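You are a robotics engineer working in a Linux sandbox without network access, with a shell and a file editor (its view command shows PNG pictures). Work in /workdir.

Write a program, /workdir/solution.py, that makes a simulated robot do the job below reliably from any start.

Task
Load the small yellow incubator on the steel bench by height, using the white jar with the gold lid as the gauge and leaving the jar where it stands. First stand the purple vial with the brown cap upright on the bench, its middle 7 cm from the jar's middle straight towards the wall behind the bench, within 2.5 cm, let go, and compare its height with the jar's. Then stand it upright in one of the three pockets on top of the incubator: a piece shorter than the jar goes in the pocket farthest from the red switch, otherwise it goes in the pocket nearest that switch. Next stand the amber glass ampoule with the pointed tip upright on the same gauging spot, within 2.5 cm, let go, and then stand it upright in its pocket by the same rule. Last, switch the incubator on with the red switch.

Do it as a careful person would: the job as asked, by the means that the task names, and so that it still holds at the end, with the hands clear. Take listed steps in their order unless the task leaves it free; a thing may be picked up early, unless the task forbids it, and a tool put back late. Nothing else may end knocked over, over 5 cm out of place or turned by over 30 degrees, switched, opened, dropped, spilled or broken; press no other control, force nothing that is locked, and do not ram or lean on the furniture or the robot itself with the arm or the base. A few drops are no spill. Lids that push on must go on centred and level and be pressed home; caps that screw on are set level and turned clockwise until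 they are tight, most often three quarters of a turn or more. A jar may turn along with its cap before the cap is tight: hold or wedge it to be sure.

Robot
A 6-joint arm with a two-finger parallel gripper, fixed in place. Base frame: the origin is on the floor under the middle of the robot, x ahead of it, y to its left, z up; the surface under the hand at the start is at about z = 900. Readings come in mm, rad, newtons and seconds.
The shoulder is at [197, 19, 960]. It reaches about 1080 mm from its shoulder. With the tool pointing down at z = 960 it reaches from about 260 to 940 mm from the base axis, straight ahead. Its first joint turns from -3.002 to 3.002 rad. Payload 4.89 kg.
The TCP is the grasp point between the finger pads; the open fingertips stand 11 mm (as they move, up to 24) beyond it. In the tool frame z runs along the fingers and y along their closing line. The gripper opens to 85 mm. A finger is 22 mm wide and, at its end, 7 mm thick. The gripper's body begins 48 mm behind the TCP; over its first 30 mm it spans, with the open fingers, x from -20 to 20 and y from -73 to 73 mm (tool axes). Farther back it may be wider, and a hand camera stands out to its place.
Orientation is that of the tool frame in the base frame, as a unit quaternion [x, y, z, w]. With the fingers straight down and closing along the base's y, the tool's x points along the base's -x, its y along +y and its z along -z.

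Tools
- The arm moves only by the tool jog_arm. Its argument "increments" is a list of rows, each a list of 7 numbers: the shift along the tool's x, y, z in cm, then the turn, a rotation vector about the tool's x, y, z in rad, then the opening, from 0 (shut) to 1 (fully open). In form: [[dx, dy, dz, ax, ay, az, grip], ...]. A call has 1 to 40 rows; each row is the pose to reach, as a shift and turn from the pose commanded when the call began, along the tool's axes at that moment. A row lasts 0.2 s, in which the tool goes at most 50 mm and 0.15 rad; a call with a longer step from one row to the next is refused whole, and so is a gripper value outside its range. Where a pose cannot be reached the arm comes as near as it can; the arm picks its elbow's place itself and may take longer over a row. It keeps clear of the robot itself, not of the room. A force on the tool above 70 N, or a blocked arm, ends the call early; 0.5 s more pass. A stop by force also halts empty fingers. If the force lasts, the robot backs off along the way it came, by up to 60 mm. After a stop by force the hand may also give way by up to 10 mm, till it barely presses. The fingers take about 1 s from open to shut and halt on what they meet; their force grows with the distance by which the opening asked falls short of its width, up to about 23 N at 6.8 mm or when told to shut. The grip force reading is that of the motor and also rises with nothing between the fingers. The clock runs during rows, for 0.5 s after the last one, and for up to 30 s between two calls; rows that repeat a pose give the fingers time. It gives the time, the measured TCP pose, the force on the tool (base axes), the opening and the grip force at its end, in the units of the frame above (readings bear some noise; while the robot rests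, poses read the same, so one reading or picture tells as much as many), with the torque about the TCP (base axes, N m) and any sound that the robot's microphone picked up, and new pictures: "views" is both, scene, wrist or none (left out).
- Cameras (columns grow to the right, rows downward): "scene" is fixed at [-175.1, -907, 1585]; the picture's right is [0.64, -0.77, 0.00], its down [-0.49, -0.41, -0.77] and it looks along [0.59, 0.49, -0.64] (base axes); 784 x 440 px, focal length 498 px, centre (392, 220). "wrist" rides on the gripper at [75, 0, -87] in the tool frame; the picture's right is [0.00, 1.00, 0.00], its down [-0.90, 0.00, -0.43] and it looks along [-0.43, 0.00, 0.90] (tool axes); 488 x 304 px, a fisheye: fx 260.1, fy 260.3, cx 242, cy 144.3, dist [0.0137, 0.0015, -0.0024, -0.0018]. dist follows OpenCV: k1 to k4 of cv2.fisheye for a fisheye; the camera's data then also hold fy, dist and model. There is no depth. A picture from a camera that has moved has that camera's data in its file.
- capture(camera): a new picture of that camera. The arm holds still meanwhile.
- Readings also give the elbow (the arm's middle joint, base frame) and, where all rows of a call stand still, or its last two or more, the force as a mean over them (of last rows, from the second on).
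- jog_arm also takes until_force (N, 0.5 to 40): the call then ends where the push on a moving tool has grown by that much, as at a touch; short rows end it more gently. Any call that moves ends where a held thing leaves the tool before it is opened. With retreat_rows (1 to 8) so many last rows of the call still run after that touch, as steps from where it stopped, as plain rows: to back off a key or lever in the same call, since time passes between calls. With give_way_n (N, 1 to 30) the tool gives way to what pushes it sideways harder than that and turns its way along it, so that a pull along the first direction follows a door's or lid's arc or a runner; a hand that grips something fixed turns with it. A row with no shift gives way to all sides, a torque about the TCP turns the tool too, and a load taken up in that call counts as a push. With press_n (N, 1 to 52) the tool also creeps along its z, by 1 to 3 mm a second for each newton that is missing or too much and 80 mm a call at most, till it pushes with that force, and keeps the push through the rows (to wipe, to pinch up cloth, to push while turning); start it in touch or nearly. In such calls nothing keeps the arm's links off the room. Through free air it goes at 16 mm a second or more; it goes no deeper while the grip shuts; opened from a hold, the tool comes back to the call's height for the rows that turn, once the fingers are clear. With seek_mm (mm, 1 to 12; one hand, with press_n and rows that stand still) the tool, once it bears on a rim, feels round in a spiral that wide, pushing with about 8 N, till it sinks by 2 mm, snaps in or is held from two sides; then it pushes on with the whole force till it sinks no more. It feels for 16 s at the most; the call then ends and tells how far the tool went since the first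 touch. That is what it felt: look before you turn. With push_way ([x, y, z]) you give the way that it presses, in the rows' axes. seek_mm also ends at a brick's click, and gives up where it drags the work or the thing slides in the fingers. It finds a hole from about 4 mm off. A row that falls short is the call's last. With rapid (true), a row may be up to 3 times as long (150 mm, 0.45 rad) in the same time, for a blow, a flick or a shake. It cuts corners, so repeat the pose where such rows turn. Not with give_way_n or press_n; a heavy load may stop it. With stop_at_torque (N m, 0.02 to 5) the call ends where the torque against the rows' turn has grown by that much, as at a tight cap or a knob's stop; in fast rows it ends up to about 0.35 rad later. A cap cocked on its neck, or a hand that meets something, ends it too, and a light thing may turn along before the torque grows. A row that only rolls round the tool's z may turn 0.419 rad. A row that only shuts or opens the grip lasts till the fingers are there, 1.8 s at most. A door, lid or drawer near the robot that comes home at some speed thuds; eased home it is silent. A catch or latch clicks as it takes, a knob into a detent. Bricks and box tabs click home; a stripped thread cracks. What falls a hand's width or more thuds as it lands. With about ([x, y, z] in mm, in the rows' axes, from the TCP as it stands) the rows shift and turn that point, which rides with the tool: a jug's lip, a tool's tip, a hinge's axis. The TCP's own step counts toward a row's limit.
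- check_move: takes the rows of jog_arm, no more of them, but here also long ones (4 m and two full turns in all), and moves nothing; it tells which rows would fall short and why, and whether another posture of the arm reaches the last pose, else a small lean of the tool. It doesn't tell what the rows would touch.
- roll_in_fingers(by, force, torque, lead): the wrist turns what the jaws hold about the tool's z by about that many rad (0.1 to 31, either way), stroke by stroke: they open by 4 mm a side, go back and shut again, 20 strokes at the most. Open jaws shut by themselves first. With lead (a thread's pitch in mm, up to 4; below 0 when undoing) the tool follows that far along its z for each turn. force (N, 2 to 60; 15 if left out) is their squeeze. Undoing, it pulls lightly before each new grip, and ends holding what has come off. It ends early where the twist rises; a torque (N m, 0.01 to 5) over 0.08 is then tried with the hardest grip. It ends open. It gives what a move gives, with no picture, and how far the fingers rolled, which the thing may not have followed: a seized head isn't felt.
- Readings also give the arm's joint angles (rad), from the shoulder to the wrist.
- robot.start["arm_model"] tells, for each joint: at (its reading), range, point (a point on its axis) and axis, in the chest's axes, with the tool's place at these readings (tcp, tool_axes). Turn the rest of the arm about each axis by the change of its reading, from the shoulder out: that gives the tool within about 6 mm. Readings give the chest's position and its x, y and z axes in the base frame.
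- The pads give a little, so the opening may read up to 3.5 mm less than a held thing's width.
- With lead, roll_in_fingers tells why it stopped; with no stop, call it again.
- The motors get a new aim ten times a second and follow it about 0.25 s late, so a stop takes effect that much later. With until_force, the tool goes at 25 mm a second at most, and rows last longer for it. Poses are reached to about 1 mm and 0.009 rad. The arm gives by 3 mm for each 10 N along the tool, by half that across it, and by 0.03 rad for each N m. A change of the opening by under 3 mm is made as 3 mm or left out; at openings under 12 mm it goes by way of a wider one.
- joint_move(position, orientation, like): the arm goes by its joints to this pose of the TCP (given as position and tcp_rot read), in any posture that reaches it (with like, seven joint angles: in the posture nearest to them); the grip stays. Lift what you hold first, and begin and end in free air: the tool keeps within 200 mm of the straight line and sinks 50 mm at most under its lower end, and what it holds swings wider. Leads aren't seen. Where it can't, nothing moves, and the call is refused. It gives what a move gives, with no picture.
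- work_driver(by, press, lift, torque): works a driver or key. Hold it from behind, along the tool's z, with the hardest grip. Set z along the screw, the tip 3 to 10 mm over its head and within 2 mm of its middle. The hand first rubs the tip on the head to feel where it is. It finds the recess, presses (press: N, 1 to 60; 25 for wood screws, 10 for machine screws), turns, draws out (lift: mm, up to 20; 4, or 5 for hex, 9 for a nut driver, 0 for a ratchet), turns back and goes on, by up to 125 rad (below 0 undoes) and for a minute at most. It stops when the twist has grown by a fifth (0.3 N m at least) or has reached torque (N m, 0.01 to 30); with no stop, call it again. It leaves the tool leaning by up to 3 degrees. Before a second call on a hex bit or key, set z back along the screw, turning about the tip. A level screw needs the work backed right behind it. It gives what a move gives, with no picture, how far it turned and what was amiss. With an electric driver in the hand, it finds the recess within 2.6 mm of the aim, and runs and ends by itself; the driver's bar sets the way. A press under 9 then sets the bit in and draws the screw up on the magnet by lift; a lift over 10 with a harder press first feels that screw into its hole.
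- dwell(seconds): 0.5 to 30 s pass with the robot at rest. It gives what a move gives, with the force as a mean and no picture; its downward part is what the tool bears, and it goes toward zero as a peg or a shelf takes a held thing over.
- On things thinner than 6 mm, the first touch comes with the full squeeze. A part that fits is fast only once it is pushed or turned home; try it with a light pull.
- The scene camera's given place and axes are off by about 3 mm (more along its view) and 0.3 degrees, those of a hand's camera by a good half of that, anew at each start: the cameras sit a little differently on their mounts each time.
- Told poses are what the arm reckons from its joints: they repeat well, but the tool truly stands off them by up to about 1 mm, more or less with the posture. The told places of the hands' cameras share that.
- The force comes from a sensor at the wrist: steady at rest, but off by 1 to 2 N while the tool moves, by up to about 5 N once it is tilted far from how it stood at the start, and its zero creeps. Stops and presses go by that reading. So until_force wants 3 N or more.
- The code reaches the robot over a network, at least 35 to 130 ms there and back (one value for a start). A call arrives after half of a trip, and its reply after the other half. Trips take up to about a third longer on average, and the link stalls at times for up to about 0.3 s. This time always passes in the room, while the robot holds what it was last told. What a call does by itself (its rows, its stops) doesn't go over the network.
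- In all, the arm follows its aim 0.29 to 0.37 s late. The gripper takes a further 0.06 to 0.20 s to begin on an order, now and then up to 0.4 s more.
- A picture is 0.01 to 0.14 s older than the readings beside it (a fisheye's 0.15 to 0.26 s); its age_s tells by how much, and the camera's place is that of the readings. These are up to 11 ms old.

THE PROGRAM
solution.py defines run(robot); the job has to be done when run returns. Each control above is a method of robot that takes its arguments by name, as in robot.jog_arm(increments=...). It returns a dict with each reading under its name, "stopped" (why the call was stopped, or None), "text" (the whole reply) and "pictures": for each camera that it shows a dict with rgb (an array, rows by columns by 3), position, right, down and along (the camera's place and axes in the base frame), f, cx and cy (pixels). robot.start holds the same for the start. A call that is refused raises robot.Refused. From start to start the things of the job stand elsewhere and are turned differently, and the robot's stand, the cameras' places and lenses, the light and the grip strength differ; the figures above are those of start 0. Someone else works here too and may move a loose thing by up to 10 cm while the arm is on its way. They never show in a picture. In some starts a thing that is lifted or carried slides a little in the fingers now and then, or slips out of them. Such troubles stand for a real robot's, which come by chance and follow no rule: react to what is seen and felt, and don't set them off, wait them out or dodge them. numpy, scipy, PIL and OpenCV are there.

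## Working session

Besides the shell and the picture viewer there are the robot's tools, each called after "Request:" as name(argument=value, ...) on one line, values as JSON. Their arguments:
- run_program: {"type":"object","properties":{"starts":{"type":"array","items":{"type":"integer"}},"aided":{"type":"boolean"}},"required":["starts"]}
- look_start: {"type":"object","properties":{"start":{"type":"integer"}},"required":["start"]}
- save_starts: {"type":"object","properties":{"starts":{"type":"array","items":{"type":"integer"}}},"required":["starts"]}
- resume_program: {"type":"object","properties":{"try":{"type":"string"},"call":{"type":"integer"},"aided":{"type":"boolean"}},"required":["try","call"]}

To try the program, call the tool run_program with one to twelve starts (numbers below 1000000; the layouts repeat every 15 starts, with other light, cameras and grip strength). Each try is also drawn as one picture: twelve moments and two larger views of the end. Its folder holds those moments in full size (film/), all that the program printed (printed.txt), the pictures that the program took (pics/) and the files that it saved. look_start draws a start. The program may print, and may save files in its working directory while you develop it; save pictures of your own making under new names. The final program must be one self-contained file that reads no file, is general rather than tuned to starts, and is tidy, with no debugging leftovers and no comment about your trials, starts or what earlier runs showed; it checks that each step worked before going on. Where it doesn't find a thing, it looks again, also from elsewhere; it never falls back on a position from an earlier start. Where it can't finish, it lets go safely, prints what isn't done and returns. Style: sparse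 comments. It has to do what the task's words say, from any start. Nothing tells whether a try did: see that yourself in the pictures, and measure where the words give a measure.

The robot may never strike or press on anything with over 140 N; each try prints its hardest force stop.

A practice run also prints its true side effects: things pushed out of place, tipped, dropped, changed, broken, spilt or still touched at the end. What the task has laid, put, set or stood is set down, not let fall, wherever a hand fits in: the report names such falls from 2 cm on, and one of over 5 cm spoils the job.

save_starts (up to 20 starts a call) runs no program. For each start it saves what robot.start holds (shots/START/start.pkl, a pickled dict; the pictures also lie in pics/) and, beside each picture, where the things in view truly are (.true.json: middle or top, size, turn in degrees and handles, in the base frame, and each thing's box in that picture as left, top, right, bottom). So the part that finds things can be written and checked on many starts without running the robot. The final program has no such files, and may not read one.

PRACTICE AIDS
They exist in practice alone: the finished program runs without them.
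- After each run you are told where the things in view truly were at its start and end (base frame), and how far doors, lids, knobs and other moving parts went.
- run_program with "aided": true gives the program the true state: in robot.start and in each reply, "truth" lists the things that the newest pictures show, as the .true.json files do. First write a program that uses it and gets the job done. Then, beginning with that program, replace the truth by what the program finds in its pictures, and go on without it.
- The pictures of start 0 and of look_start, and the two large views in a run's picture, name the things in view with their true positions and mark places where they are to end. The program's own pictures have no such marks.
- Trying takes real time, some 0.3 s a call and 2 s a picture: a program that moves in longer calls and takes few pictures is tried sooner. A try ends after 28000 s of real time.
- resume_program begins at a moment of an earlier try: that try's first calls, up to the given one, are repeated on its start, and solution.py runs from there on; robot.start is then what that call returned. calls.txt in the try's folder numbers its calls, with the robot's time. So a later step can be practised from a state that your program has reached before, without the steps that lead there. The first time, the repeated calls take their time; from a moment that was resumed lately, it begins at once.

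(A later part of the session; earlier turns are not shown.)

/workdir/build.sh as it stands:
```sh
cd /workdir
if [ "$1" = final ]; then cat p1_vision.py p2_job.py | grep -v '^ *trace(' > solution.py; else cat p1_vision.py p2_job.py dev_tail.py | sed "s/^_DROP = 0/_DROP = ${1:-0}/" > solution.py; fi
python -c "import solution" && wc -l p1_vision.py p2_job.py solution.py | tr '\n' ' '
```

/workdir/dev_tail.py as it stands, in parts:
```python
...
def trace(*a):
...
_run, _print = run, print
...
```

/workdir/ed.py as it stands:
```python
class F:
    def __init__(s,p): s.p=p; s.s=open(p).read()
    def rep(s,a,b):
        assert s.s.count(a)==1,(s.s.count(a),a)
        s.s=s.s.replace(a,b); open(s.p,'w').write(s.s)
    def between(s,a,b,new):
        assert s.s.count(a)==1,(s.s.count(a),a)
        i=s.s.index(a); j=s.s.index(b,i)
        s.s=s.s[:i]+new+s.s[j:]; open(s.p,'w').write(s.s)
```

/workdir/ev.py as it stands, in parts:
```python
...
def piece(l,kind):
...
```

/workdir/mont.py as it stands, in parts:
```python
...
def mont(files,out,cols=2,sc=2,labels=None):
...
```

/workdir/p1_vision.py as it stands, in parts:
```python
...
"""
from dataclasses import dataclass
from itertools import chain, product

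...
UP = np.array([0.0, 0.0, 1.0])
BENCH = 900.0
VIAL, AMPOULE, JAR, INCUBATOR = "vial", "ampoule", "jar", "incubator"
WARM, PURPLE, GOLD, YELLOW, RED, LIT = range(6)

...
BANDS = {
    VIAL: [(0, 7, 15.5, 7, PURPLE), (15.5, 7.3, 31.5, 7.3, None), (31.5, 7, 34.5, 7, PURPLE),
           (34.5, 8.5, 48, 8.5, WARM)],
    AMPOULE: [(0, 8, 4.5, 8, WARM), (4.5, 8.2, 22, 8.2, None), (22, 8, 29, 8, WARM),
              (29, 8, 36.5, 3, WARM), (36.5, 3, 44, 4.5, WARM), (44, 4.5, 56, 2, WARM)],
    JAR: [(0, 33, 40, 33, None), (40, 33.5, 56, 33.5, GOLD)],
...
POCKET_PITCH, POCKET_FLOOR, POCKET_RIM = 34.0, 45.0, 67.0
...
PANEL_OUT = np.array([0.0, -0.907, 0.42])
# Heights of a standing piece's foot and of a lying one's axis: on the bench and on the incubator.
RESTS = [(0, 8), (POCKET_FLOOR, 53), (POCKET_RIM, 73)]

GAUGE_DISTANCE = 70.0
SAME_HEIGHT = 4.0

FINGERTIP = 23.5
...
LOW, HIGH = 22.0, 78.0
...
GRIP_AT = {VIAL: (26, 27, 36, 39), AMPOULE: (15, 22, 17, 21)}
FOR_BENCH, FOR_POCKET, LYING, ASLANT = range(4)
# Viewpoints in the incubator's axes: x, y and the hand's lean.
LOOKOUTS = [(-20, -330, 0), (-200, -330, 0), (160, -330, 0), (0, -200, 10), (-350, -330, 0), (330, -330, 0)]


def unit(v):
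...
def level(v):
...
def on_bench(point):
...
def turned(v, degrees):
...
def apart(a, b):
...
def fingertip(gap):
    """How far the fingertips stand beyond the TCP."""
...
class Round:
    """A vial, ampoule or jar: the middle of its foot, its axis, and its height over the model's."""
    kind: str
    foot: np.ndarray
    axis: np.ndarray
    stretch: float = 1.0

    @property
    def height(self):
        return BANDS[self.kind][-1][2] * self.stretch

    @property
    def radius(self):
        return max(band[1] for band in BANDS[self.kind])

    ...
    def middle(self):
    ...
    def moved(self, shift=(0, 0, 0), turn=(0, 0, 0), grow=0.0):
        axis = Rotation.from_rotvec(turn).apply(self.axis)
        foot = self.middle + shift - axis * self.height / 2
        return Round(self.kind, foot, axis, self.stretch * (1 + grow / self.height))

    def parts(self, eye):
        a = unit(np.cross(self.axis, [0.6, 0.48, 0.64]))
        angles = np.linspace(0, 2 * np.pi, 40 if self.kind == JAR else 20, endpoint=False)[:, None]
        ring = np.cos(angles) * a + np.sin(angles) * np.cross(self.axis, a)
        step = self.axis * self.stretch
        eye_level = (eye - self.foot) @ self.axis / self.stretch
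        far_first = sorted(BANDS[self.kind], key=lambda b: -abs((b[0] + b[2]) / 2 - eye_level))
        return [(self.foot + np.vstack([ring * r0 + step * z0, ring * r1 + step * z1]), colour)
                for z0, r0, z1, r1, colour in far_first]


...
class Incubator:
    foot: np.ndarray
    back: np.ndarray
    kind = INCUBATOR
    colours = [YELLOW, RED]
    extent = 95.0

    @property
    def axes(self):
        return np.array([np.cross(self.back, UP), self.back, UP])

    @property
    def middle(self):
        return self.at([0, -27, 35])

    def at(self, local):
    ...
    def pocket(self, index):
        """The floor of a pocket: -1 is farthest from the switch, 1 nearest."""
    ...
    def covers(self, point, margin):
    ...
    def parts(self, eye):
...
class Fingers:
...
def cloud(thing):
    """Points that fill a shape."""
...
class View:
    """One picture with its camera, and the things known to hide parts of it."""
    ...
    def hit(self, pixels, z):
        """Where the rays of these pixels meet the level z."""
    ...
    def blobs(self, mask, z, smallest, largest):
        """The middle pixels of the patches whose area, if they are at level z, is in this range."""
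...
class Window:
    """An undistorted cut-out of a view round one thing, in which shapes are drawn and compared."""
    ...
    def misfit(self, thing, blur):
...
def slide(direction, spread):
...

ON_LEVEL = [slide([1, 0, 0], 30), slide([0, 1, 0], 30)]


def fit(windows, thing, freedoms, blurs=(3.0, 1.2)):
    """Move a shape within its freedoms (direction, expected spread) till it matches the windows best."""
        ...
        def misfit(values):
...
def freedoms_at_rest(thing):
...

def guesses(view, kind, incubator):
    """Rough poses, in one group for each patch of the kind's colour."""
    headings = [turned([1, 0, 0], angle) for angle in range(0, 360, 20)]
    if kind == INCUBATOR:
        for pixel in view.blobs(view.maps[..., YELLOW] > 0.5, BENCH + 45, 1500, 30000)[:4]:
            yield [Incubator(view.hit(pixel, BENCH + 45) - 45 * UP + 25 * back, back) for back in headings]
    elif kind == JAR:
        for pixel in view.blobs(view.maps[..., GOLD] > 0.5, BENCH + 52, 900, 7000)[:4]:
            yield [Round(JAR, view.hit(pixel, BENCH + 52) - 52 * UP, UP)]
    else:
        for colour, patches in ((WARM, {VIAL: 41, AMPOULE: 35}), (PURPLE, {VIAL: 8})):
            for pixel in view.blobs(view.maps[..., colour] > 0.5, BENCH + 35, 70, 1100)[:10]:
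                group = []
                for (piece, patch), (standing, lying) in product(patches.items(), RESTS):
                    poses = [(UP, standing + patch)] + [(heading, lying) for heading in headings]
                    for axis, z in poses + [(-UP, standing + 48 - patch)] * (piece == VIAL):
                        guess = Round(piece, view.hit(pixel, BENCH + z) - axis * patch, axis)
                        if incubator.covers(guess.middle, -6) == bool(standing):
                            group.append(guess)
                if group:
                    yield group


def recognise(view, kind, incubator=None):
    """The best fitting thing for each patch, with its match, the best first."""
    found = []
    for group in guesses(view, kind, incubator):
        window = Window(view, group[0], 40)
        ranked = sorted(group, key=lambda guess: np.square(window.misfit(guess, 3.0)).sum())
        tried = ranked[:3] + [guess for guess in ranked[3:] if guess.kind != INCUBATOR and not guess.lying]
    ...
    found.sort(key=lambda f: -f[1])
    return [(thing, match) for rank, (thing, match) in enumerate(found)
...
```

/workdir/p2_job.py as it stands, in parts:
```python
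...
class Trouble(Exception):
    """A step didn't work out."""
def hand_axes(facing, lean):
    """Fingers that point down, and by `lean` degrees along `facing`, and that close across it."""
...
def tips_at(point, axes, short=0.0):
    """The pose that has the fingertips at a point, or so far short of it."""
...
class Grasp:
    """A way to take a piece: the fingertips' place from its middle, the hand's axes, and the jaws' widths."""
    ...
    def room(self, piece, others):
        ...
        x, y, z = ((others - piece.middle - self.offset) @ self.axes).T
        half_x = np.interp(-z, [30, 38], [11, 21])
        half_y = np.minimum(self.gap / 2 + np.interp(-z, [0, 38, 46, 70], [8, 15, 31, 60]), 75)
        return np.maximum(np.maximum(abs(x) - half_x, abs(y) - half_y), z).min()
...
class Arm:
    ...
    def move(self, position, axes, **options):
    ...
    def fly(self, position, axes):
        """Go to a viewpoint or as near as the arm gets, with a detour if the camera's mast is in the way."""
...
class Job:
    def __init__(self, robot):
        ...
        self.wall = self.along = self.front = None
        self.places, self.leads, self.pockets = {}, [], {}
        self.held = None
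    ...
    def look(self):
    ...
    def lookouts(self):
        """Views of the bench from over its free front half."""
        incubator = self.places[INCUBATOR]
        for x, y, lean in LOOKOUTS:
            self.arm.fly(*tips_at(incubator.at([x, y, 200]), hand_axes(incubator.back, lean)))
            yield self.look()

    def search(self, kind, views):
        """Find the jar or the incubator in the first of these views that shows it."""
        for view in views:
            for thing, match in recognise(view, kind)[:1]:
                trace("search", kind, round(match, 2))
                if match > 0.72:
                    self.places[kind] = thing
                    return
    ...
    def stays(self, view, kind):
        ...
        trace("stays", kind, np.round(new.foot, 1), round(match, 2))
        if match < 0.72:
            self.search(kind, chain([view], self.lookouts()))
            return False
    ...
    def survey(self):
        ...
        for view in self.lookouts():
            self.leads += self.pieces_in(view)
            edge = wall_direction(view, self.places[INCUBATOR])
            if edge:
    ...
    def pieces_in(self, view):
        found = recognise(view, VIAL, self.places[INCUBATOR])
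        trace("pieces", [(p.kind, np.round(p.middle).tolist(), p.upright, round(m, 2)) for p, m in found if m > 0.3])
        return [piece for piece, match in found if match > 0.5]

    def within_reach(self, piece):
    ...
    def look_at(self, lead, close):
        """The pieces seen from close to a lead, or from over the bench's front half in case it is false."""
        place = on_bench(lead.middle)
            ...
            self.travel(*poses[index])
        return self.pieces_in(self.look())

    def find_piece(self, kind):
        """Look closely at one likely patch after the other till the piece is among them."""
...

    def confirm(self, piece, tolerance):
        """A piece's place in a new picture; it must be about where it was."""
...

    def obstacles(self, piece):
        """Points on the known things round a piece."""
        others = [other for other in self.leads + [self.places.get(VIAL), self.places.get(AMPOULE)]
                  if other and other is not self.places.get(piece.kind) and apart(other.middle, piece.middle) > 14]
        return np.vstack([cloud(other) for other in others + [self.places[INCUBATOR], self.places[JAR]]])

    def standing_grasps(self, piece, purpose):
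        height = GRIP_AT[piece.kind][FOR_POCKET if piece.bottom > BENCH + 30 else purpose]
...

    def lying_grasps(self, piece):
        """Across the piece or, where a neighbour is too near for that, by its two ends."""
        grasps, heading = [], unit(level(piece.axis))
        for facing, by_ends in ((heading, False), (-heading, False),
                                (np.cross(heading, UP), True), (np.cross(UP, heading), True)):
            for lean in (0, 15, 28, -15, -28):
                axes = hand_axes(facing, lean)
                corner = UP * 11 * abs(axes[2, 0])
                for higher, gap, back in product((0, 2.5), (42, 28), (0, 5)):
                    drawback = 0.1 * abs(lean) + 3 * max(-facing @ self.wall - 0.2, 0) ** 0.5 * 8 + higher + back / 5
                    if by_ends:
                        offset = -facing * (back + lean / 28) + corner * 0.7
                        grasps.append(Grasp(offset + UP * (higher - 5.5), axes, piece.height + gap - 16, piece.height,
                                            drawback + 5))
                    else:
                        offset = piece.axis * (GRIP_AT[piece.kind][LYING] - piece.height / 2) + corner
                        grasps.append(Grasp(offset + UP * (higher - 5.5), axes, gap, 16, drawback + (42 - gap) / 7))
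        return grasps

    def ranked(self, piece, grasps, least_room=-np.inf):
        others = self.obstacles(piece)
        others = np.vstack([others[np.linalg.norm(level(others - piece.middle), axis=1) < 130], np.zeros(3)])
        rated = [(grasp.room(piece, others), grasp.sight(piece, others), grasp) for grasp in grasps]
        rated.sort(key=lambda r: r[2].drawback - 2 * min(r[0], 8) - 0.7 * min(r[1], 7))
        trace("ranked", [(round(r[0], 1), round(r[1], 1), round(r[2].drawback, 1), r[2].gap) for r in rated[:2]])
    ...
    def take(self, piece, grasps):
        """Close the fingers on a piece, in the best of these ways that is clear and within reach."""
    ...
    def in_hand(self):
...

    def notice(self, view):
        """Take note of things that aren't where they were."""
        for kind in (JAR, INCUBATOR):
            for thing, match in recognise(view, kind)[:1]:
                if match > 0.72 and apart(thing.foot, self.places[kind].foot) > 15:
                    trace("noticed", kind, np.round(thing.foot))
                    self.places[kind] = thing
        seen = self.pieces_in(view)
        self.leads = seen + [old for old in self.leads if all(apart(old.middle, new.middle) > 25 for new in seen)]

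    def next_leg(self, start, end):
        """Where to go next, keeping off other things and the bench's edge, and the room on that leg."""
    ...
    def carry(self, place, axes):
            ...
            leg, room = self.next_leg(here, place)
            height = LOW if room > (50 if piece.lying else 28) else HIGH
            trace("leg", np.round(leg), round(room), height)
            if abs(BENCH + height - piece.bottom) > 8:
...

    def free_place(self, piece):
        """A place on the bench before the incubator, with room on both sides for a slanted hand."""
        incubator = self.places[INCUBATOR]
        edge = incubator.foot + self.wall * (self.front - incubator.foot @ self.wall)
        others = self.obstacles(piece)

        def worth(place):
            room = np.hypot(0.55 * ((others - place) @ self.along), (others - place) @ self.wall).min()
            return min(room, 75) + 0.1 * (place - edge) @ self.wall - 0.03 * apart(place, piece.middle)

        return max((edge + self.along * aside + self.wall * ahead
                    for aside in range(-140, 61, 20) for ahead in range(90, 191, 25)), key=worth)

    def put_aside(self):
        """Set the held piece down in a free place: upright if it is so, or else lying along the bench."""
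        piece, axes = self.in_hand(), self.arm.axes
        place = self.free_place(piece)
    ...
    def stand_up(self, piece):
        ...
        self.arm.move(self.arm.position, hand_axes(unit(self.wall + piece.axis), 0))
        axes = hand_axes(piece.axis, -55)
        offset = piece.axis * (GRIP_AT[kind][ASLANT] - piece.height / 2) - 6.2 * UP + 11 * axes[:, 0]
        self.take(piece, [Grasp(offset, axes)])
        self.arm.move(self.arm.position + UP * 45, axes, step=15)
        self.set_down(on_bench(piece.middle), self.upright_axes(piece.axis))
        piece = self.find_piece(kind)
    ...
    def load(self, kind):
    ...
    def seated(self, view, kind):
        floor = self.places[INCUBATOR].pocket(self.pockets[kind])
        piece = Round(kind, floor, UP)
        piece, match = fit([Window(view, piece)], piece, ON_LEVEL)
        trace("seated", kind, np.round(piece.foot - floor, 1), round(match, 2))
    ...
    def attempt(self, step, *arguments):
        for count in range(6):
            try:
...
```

View /workdir/v/a.png

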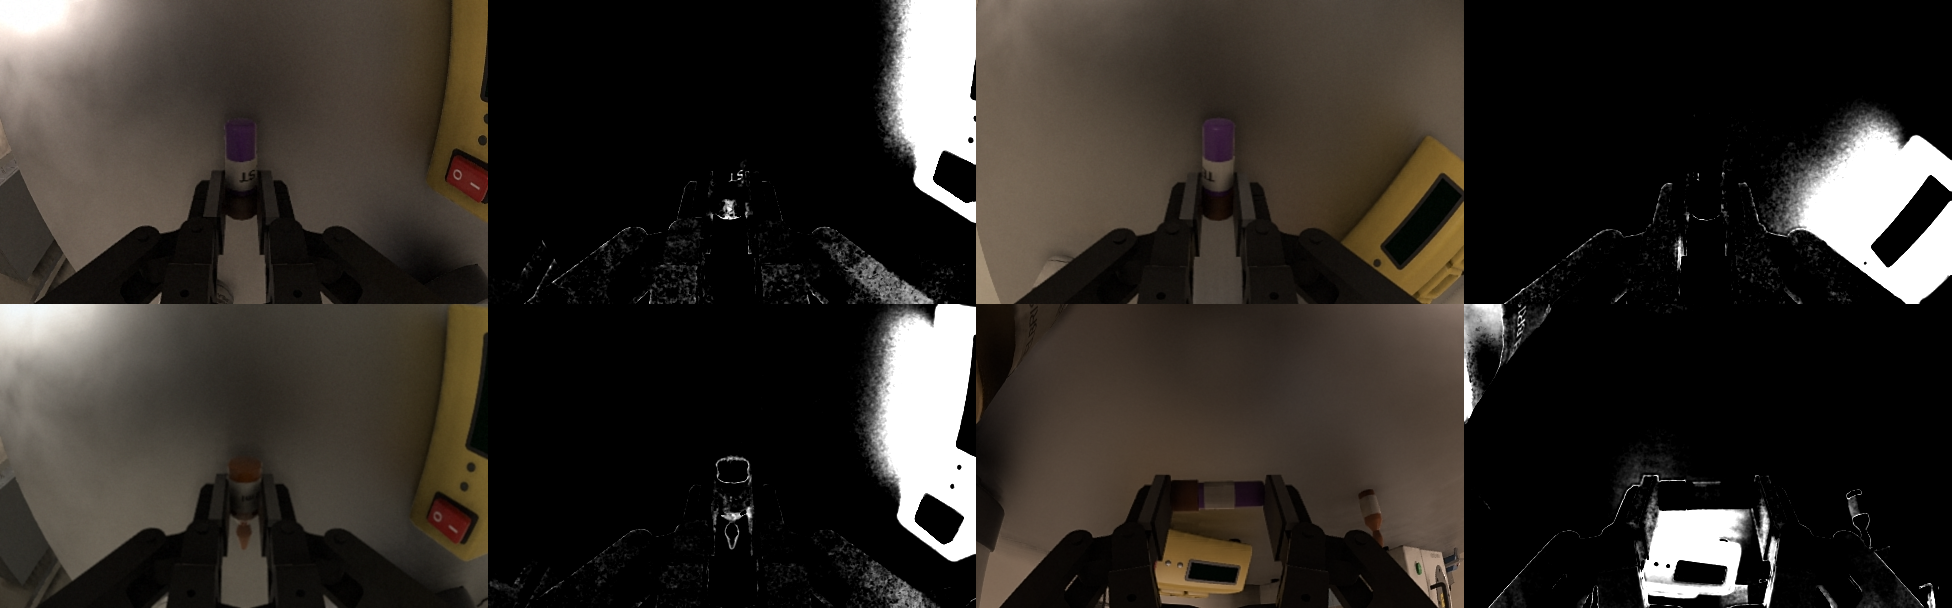

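```bash
cd /workdir && python - <<'E'
from ed import F
f=F('p1_vision.py')
f.rep("from dataclasses import dataclass\n","from dataclasses import dataclass, replace\n")
f.rep('''    """A vial, ampoule or jar: the middle of its foot, its axis, and its height over the model's."""
    kind: str
    foot: np.ndarray
    axis: np.ndarray
    stretch: float = 1.0
''','''    """A vial, ampoule or jar: the middle of its foot, its axis, its height over the model's, and if in a pocket."""
    kind: str
    foot: np.ndarray
    axis: np.ndarray
    stretch: float = 1.0
    sunk: bool = False
''')
f.rep("        return Round(self.kind, foot, axis, self.stretch * (1 + grow / self.height))","        return replace(self, foot=foot, axis=axis, stretch=self.stretch * (1 + grow / self.height))")
f.rep("""        return [(self.foot + np.vstack([ring * r0 + step * z0, ring * r1 + step * z1]), colour)
                for z0, r0, z1, r1, colour in far_first]
""","""        bands = [(self.foot + np.vstack([ring * r0 + step * z0, ring * r1 + step * z1]), colour)
                 for z0, r0, z1, r1, colour in far_first]
        return [band for band in bands if not self.sunk or band[0][:, 2].max() > BENCH + POCKET_RIM]
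""")
f.rep("""# Heights of a standing piece's foot and of a lying one's axis: on the bench and on the incubator.
RESTS = [(0, 8), (POCKET_FLOOR, 53), (POCKET_RIM, 73)]
""","")
f.between("def guesses(view, kind, incubator):","def recognise(",'''def resting_poses(kind, patch, view, pixel, incubator):
    """The ways a piece may stand or lie if this pixel shows its patch, so far from its foot."""
    def posed(axis, z, sunk=False):
        return Round(kind, view.hit(pixel, BENCH + z) - axis * patch, axis, sunk=sunk)

    ends = [(UP, patch)] + [(-UP, BANDS[VIAL][-1][2] - patch)] * (kind == VIAL)
    for floor in (0, POCKET_RIM - 3):
        poses = [posed(axis, floor + z) for axis, z in ends + [(heading, 8) for heading in HEADINGS]]
        yield from (pose for pose in poses if incubator.covers(pose.middle, -6) == bool(floor))
    for pose in (posed(axis, POCKET_FLOOR + z, True) for axis, z in ends):
        if min(apart(pose.middle, incubator.pocket(index)) for index in (-1, 0, 1)) < 12:
            yield pose


def guesses(view, kind, incubator):
    """Rough poses, in one group for each patch of the kind's colour."""
    if kind == INCUBATOR:
        for pixel in view.blobs(view.maps[..., YELLOW] > 0.5, BENCH + 45, 1500, 30000)[:4]:
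            yield [Incubator(view.hit(pixel, BENCH + 45) - 45 * UP + 25 * back, back) for back in HEADINGS]
    elif kind == JAR:
        for pixel in view.blobs(view.maps[..., GOLD] > 0.5, BENCH + 52, 900, 7000)[:4]:
            yield [Round(JAR, view.hit(pixel, BENCH + 52) - 52 * UP, UP)]
    else:
        for colour, patches in ((WARM, {VIAL: 41, AMPOULE: 35}), (PURPLE, {VIAL: 8})):
            for pixel in view.blobs(view.maps[..., colour] > 0.5, BENCH + 35, 70, 1100)[:10]:
                yield [pose for piece, patch in patches.items()
                       for pose in resting_poses(piece, patch, view, pixel, incubator)]


''')
f.rep("""    for group in guesses(view, kind, incubator):
        window = Window(view, group[0], 40)
""","""    for group in filter(None, guesses(view, kind, incubator)):
        window = Window(view, group[0], 45, view.hiding + [incubator] * (kind == JAR))
""")
f.rep("def recognise(view, kind, incubator=None):","def recognise(view, kind, incubator):")
f.rep("""ON_LEVEL = [slide([1, 0, 0], 30), slide([0, 1, 0], 30)]
""","""ON_LEVEL = [slide([1, 0, 0], 30), slide([0, 1, 0], 30)]
HEADINGS = [turned([1, 0, 0], angle) for angle in range(0, 360, 20)]
""")
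f.rep("""GAUGE_DISTANCE = 70.0
""","""# How well a shape has to match a picture to be believed.
SURE = {INCUBATOR: 0.72, JAR: 0.85, VIAL: 0.7, AMPOULE: 0.7}

GAUGE_DISTANCE = 70.0
""")
f.rep("""# Viewpoints in the incubator's axes: x, y and the hand's lean.
LOOKOUTS = [(-20, -330, 0), (-200, -330, 0), (160, -330, 0), (0, -200, 10), (-350, -330, 0), (330, -330, 0)]
""","""# Viewpoints in the incubator's axes: x, y, and the hand's turn and lean.
LOOKOUTS = [(-20, -330, 0, 0), (-200, -330, 0, 0), (160, -330, 0, 0), (100, -170, 0, 10), (0, 30, -90, 0),
            (-350, -330, 0, 0), (300, -300, 30, 0)]
""")
f.rep("""WARM, PURPLE, GOLD,""","""OTHER = {VIAL: AMPOULE, AMPOULE: VIAL}
WARM, PURPLE, GOLD,""")

f=F('p2_job.py')
f.rep("""        half_x = np.interp(-z, [30, 38], [11, 21])
""","""        half_x = np.interp(-z, [30, 38, 85, 100, 160, 180], [11, 21, 21, 42, 42, 60])
""")
f.rep("self.places, self.leads, self.pockets = {}, [], {}","self.places, self.pockets = {}, {}")
f.rep("""        for x, y, lean in LOOKOUTS:
            self.arm.fly(*tips_at(incubator.at([x, y, 200]), hand_axes(incubator.back, lean)))
""","""        for x, y, turn, lean in LOOKOUTS:
            self.arm.fly(*tips_at(incubator.at([x, y, 200]), hand_axes(turned(incubator.back, turn), lean)))
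""")
f.rep('"""Views of the bench from over its free front half."""','"""Views of the bench from over its free parts."""')
f.rep("""            for thing, match in recognise(view, kind)[:1]:
                trace("search", kind, round(match, 2))
                if match > 0.72:
""","""            for thing, match in recognise(view, kind, self.places.get(INCUBATOR))[:1]:
                trace("search", kind, round(match, 2))
                if match > SURE[kind]:
""")
f.rep("        if match < 0.72:\n","        if match < SURE[kind]:\n")
f.rep("            self.leads += self.pieces_in(view)\n","")
f.rep("        return [piece for piece, match in found if match > 0.5]\n","""        return [(piece, match) for piece, match in found if match > 0.5 and self.within_reach(piece)]
""")
f.rep("p.upright, round(m, 2))","round(p.axis[2]), round(m, 2))")
f.rep('"""The pieces seen from close to a lead, or from over the bench\'s front half in case it is false."""','"""A view from close to a lead, or from over the bench\'s front half in case it is false."""')
f.rep("        return self.pieces_in(self.look())\n","        return self.look()\n")
f.between("    def find_piece(self, kind):","    def confirm(",'''    def note_other(self, piece, sightings):
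        """A sure sighting away from this piece is the other one."""
        kind = OTHER[piece.kind]
        if kind in self.places and apart(self.places[kind].middle, piece.middle) < 12:
            del self.places[kind]
        for seen, match in sightings:
            if match > SURE[kind] and apart(seen.middle, piece.middle) > 14:
                self.places[kind] = replace(seen, kind=kind)
                return

    def find_piece(self, kind):
        """Look closely at one likely patch after the other till the piece is among them."""
        leads = [(self.places[kind], 1.0)] if kind in self.places else []
        lookouts, ruled_out, sightings = self.lookouts(), [], []
        for _ in range(30):
            leads = [lead for lead in leads if all(apart(lead[0].middle, place) > 12 for place in ruled_out)]
            if not leads:
                view = next(lookouts, None)
                if view is None:
                    break
                leads = self.pieces_in(view)
                sightings = leads + sightings
                continue
            leads.sort(key=lambda lead: lead[1] + 0.15 * (lead[0].kind == kind))
            lead, match = leads.pop()
            seen = self.pieces_in(self.look_at(lead, match > SURE[kind]))
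            leads, sightings = leads + seen, seen + sightings
            near = [piece for piece, _ in seen if apart(piece.middle, lead.middle) < 25]
            there = min(near, key=lambda piece: piece.kind != kind, default=None)
            if there and match <= SURE[kind]:
                leads.append((there, 1.0))
            elif there and there.kind == kind:
                self.places[kind] = there
                self.note_other(there, sightings)
                return there
            else:
                ruled_out += [lead.middle] + [piece.middle for piece in near]
        raise Trouble(f"the {kind} isn't to be seen")

''')
f.between("    def obstacles(self, piece):","    def standing_grasps",'''    def obstacles(self, piece):
        """Points on the known things round a piece."""
        return np.vstack([cloud(thing) for kind, thing in self.places.items()
                          if kind != piece.kind and apart(thing.middle, piece.middle) > 12 or kind == INCUBATOR])

''')
f.between("    def lying_grasps(self, piece):","    def ranked(",'''    def lying_grasps(self, piece):
        """Across the piece or, where a neighbour is too near for that, by its two ends."""
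        grasps, heading = [], unit(level(piece.axis))
        for facing, by_ends in ((heading, False), (-heading, False),
                                (np.cross(heading, UP), True), (np.cross(UP, heading), True)):
            for lean, higher, play, aside in product((0, 15, 28, -15, -28), (0, 2.5), (26, 13, 8), (0, -6, -12, 6)):
                axes = hand_axes(facing, lean)
                offset = UP * (11 * abs(axes[2, 0]) - 5.5 + higher)
                drawback = (24 * max(-facing @ self.wall - 0.2, 0) ** 0.5 + 0.1 * abs(lean) + higher
                            + 30 / play + 0.3 * abs(aside))
                if not by_ends:
                    offset += piece.axis * (GRIP_AT[piece.kind][LYING] + aside - piece.height / 2)
                    grasps.append(Grasp(offset, axes, 16 + play, 16, drawback))
                elif aside > -10:
                    offset += facing * aside + axes[:, 2] * (FINGERTIP - fingertip(piece.height))
                    grasps.append(Grasp(offset, axes, piece.height + play, piece.height, drawback + 8))
        return grasps

    def aslant_grasp(self, piece):
        axes = hand_axes(piece.axis, -55)
        along = GRIP_AT[piece.kind][ASLANT] - piece.height / 2
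        return Grasp(piece.axis * along - 6.2 * UP + 11 * axes[:, 0], axes)

''')
f.rep("axis=1) < 130], np.zeros(3)])","axis=1) < 180], np.zeros(3)])")
f.between("    def notice(self, view):","    def next_leg",'''    def notice(self, view):
        """Take note of things that aren't where they were."""
        for kind in (JAR, INCUBATOR):
            for thing, match in recognise(view, kind, self.places[INCUBATOR])[:1]:
                if match > SURE[kind] and 15 < apart(thing.foot, self.places[kind].foot) < 130:
                    trace("noticed", kind, np.round(thing.foot))
                    self.places[kind] = thing
        self.note_other(self.in_hand(), self.pieces_in(view))

''')
f.between("    def free_place(self, piece):","    def put_aside",'''    def free_place(self, piece):
        """A place on the bench before the incubator, with room round it and for a slanted hand."""
        incubator = self.places[INCUBATOR]
        edge = incubator.foot + self.wall * (self.front - incubator.foot @ self.wall)
        others = self.obstacles(piece)

        def worth(place):
            laid = Round(piece.kind, place + 8 * UP - self.along * piece.height / 2, self.along)
            room = min(np.linalg.norm(level(others - place), axis=1).min(), 75)
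            return room + 3 * min(self.aslant_grasp(laid).room(laid, others), 20) - 0.1 * apart(place, home)

        home = edge - 60 * self.along + 150 * self.wall
        return max((home + self.along * aside + self.wall * ahead
                    for aside in range(-80, 81, 20) for ahead in range(-75, 51, 25)), key=worth)

''')
f.rep("""        axes = hand_axes(piece.axis, -55)
        offset = piece.axis * (GRIP_AT[kind][ASLANT] - piece.height / 2) - 6.2 * UP + 11 * axes[:, 0]
        self.take(piece, [Grasp(offset, axes)])
        self.arm.move(self.arm.position + UP * 45, axes, step=15)
""","""        self.take(piece, [self.aslant_grasp(piece)])
        self.arm.move(self.arm.position + UP * 45, self.arm.axes, step=15)
""")
f.rep("""        piece = Round(kind, floor, UP)
""","""        piece = Round(kind, floor, UP, sunk=True)
""")
f.rep("        for count in range(6):","        for count in range(10):")
E
sh build.sh 2
cat > ev4.py <<'E'
import pickle,sys,glob,re,numpy as np, solution as S, collections
from multiprocessing import Pool
NM={'spore test vial':'vial','lifting ampoule':'ampoule'}
W=np.array([1,-1,0])/2**.5
def one(d):
    L=pickle.load(open(d+'/log.pkl','rb')); out=[]
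    cal=[l for l in open(d+'/trace.txt') if l.startswith('   calibrate')]
    if not cal: return out
    cal=np.array([float(x) for x in re.findall(r'-?\d+\.?\d*',cal[0])][:3])
    inc=None
    for i,l in enumerate(L):
        for t in l['truth']:
            if t['name']=='test incubator': inc=S.Incubator(S.on_bench(np.array(t['centre']))+24.6*W,W)
        if not re.search('find_piece|look_at_incubator|carry',l['tag']) or inc is None: continue
        hid=[S.Fingers(l['p'],l['R'],l['gap'])]
        tr={NM[t['name']]:t for t in l['truth'] if t['name'] in NM}
        tip=l['p']+l['R'][:,2]*23
        held=[k for k,t in tr.items() if 'carry' in l['tag'] and np.linalg.norm(np.array(t['centre'])-tip)<30]
        v=S.View(l['pic'],hid,l['R']@cal)
        jar=[t for t in l['truth'] if t['name']=='jar of firming cream']
        for j,m in S.recognise(v,S.JAR,inc):
            ok=jar and S.apart(j.foot,np.array(jar[0]['centre']))<15
            out.append(('jar',bool(ok),m,d,i,l['tag']))
        if 'carry' in l['tag']: continue
        got=set()
        for p,m in S.recognise(v,S.VIAL,inc):
            if m<0.45 or p.middle@W>inc.foot@W+100: continue
            t=tr.get(p.kind)
            ok=t is not None and np.linalg.norm(p.middle-t['centre'])<14 and abs(np.degrees(np.arccos(p.axis[2]))-t['tilt'])<30
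            if ok: got.add(p.kind)
            out.append(('sunk' if p.sunk else 'piece',bool(ok),m,d,i,l['tag'],p.kind,np.round(p.middle).tolist(),round(p.axis[2]),[(t['centre'],t['tilt']) for t in tr.values()]))
    return out
if __name__=='__main__':
    R=sum(Pool().map(one,sorted(sum((glob.glob(p) for p in sys.argv[1:]),[]))),[])
    for k in ('jar','piece','sunk'):
        for ok in (True,False):
            m=[r[2] for r in R if r[0]==k and r[1]==ok]
            if m: S._print(k,ok,len(m),np.round(np.percentile(m,[0,5,25,50,75,95,100]),2))
    for r in sorted([r for r in R if not r[1]],key=lambda r:-r[2])[:16]: S._print(r[0],round(r[2],2),r[3][5:],*r[4:])
E
nproc; time python ev4.py 'runs/015_*' 'runs/013_start20'
```

```text
   450 p1_vision.py    703 p2_job.py   1241 solution.py   2394 total 2
jar True 244 [0.09 0.33 0.8  0.93 0.95 0.97 0.98]
jar False 308 [0.   0.   0.   0.03 0.38 0.57 0.76]
piece True 237 [0.45 0.61 0.76 0.8  0.83 0.86 0.89]
piece False 12 [0.47 0.48 0.5  0.53 0.71 0.83 0.85]
sunk True 73 [0.62 0.64 0.75 0.8  0.89 0.9  0.9 ]
piece 0.85 015_start28 6 gauge/find_piece/look_at vial [305.0, -646.0, 908.0] 0 [([347.0, -384.0, 924.0], 0), ([294.0, -591.0, 928.0], 0)]
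piece 0.82 015_start25 26 load/find_piece/look_at vial [196.0, -691.0, 908.0] 0 [([172.0, -649.0, 924.0], 0), ([317.0, -387.0, 928.0], 0)]
jar 0.76 015_start30 111 gauge/carry/check_hold
jar 0.72 015_start28 59 load/find_piece/lookouts
piece 0.71 015_start28 49 load/find_piece/lookouts vial [468.0, -689.0, 972.0] 0 [([442.0, -690.0, 969.0], 0), ([294.0, -591.0, 928.0], 0)]
piece 0.71 015_start28 39 load/find_piece/lookouts vial [467.0, -689.0, 972.0] 0 [([442.0, -690.0, 969.0], 0), ([294.0, -591.0, 928.0], 0)]
jar 0.71 015_start29 37 gauge/carry/check_hold
jar 0.69 015_start28 49 load/find_piece/lookouts
jar 0.68 015_start28 72 load/find_piece/lookouts
piece 0.68 015_start30 35 gauge/find_piece/look_at ampoule [554.0, -303.0, 908.0] 0 [([185.0, -558.0, 908.0], 87), ([513.0, -322.0, 928.0], 0)]
jar 0.67 015_start29 11 gauge/carry/check_hold
jar 0.66 015_start28 39 load/find_piece/lookouts
jar 0.65 015_start30 106 gauge/find_piece/look_at
jar 0.63 015_start30 88 gauge/carry/check_hold
jar 0.62 015_start28 13 gauge/carry/check_hold
jar 0.62 015_start30 59 gauge/carry/check_hold
real	1m1.864s
user	2m2.502s
sys	0m0.510s
```

```bash
cd /workdir && cat > t3.py <<'E'
import pickle,re,sys,numpy as np, solution as S
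from mont import mont
W=np.array([1,-1,0])/2**.5
ims=[]
for d,i in eval(sys.argv[1]):
    L=pickle.load(open('runs/'+d+'/log.pkl','rb')); l=L[i]
    cal=[x for x in open('runs/'+d+'/trace.txt') if x.startswith('   calibrate')]
    cal=np.array([float(x) for x in re.findall(r'-?\d+\.?\d*',cal[0])][:3])
    t=[t for t in L[4]['truth'] if t['name']=='test incubator'][0]; inc=S.Incubator(S.on_bench(np.array(t['centre']))+24.6*W,W)
    v=S.View(l['pic'],[S.Fingers(l['p'],l['R'],l['gap'])],l['R']@cal)
    for g in filter(None,S.guesses(v,S.VIAL,inc)):
        w=S.Window(v,g[0],45)
        ranked=sorted(g,key=lambda x:np.square(w.misfit(x,3.0)).sum())
        res=[S.fit([w],x,S.freedoms_at_rest(x)) for x in ranked[:3]+[x for x in ranked[3:] if not x.lying]]
        if max(m for _,m in res)>0.6: S._print(d,i,[(p.kind[0],np.round(p.middle).astype(int).tolist(),round(p.axis[2]),round(m,2)) for p,m in res if m>.4])
    ims.append(l['pic']['rgb'])
mont(ims,'v/a.png',4,1,['']*len(ims))
E
python t3.py "[('015_start28',6),('015_start25',26),('015_start28',49),('015_start30',35)]"
```

```text
015_start28 6 [('a', [294, -595, 928], 1, 0.77), ('v', [300, -633, 924], -1, 0.53), ('v', [305, -646, 908], 0, 0.85)]
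015_start28 6 [('v', [347, -385, 924], 1, 0.83), ('a', [354, -392, 928], 1, 0.53), ('a', [368, -407, 908], 0, 0.51)]
015_start25 26 [('v', [173, -650, 924], 1, 0.81), ('v', [196, -691, 908], 0, 0.82), ('v', [195, -692, 908], 0, 0.82), ('a', [179, -661, 928], 1, 0.59), ('v', [190, -681, 924], -1, 0.44)]
015_start25 26 [('v', [334, -357, 908], 0, 0.55), ('a', [347, -367, 908], 0, 0.63), ('v', [336, -356, 908], 0, 0.55), ('v', [346, -370, 924], -1, 0.5), ('a', [319, -386, 928], 1, 0.71)]
015_start25 26 [('v', [173, -650, 924], 1, 0.81), ('v', [177, -658, 908], 0, 0.42), ('v', [177, -658, 908], 0, 0.42)]
015_start28 49 [('v', [442, -691, 969], 1, 0.7), ('v', [468, -689, 972], 0, 0.71), ('a', [531, -761, 908], 0, 0.6), ('a', [503, -739, 928], 1, 0.52), ('v', [491, -730, 924], 1, 0.59), ('a', [456, -702, 973], 1, 0.58), ('a', [436, -686, 992], 1, 0.49), ('v', [421, -675, 988], 1, 0.41)]
015_start28 49 [('a', [295, -592, 928], 1, 0.85), ('v', [291, -589, 924], 1, 0.61), ('a', [304, -602, 908], 0, 0.45)]
015_start30 35 [('a', [554, -303, 908], 0, 0.68), ('v', [541, -292, 908], 0, 0.65), ('a', [553, -304, 908], 0, 0.68), ('v', [554, -305, 924], -1, 0.49), ('a', [516, -320, 928], 1, 0.64)]
015_start30 35 [('v', [185, -558, 908], 0, 0.82), ('v', [185, -558, 908], 0, 0.82), ('a', [171, -539, 928], 1, 0.68), ('v', [168, -536, 924], 1, 0.54)]
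015_start30 35 [('v', [185, -558, 908], 0, 0.82), ('v', [185, -558, 908], 0, 0.82)]
```

View /workdir/v/a.png

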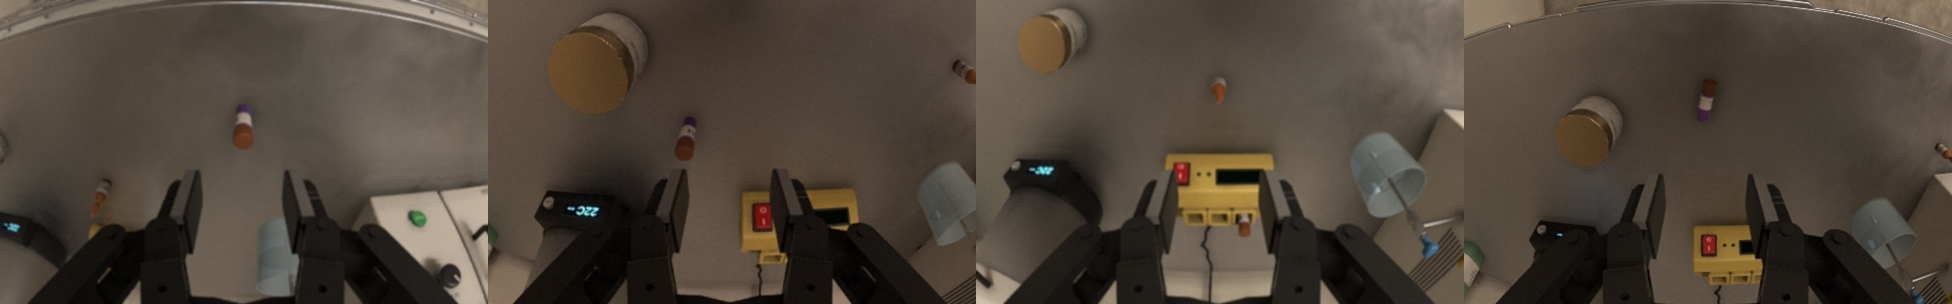

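```bash
cd /workdir && python - <<'E'
from ed import F
f=F('p1_vision.py')
i=f.s.index("def recognise(")
f.s=f.s[:i]+'''def recognise(view, kind, incubator):
    """The best fitting thing for each patch, with its match, the best first."""
    def merit(fitted):
        # From afar a standing piece looks much like one that lies.
        return fitted[1] - 0.08 * fitted[0].lying

    def in_line(thing, other):
        return np.linalg.norm(np.cross(thing.middle - view.eye, unit(other.middle - view.eye))) < 14

    found = []
    for group in filter(None, guesses(view, kind, incubator)):
        window = Window(view, group[0], 45, view.hiding + [incubator] * (kind == JAR))
        ranked = sorted(group, key=lambda guess: np.square(window.misfit(guess, 3.0)).sum())
        tried = ranked[:3] + [guess for guess in ranked[3:] if kind != INCUBATOR and not guess.lying]
        found.append(max((fit([window], guess, freedoms_at_rest(guess)) for guess in tried), key=merit))
    found.sort(key=merit, reverse=True)
    return [(thing, match) for rank, (thing, match) in enumerate(found)
            if not any(in_line(thing, better) for better, _ in found[:rank])]
'''
f.rep("    extent = 95.0\n","    extent = 95.0\n    lying = False\n")
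f=F('p2_job.py')
f.rep('''        """A sure sighting away from this piece is the other one."""
''','''        """Keep track of the other piece, which may be in this one's way."""
''')
f.rep("""            if match > SURE[kind] and apart(seen.middle, piece.middle) > 14:
                self.places[kind] = replace(seen, kind=kind)
""","""            if seen.kind == kind and match > SURE[kind] and apart(seen.middle, piece.middle) > 14:
                self.places[kind] = seen
""")
f.rep("""            height = LOW if room > (50 if piece.lying else 28) else HIGH
""","""            height = LOW if OTHER[piece.kind] in self.places and room > (50 if piece.lying else 28) else HIGH
""")
E
sh build.sh 2; python ev4.py 'runs/015_*' 'runs/013_start20' | grep -v "^jar 0"
```

```text
   458 p1_vision.py    703 p2_job.py   1249 solution.py   2410 total jar True 244 [0.09 0.33 0.8  0.93 0.95 0.97 0.98]
jar False 308 [0.   0.   0.   0.03 0.38 0.57 0.76]
piece True 238 [0.45 0.61 0.76 0.8  0.83 0.86 0.89]
piece False 7 [0.46 0.47 0.49 0.52 0.53 0.75 0.85]
sunk True 75 [0.62 0.64 0.72 0.8  0.88 0.9  0.9 ]
piece 0.85 015_start28 6 gauge/find_piece/look_at vial [305.0, -646.0, 908.0] 0 [([347.0, -384.0, 924.0], 0), ([294.0, -591.0, 928.0], 0)]
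```

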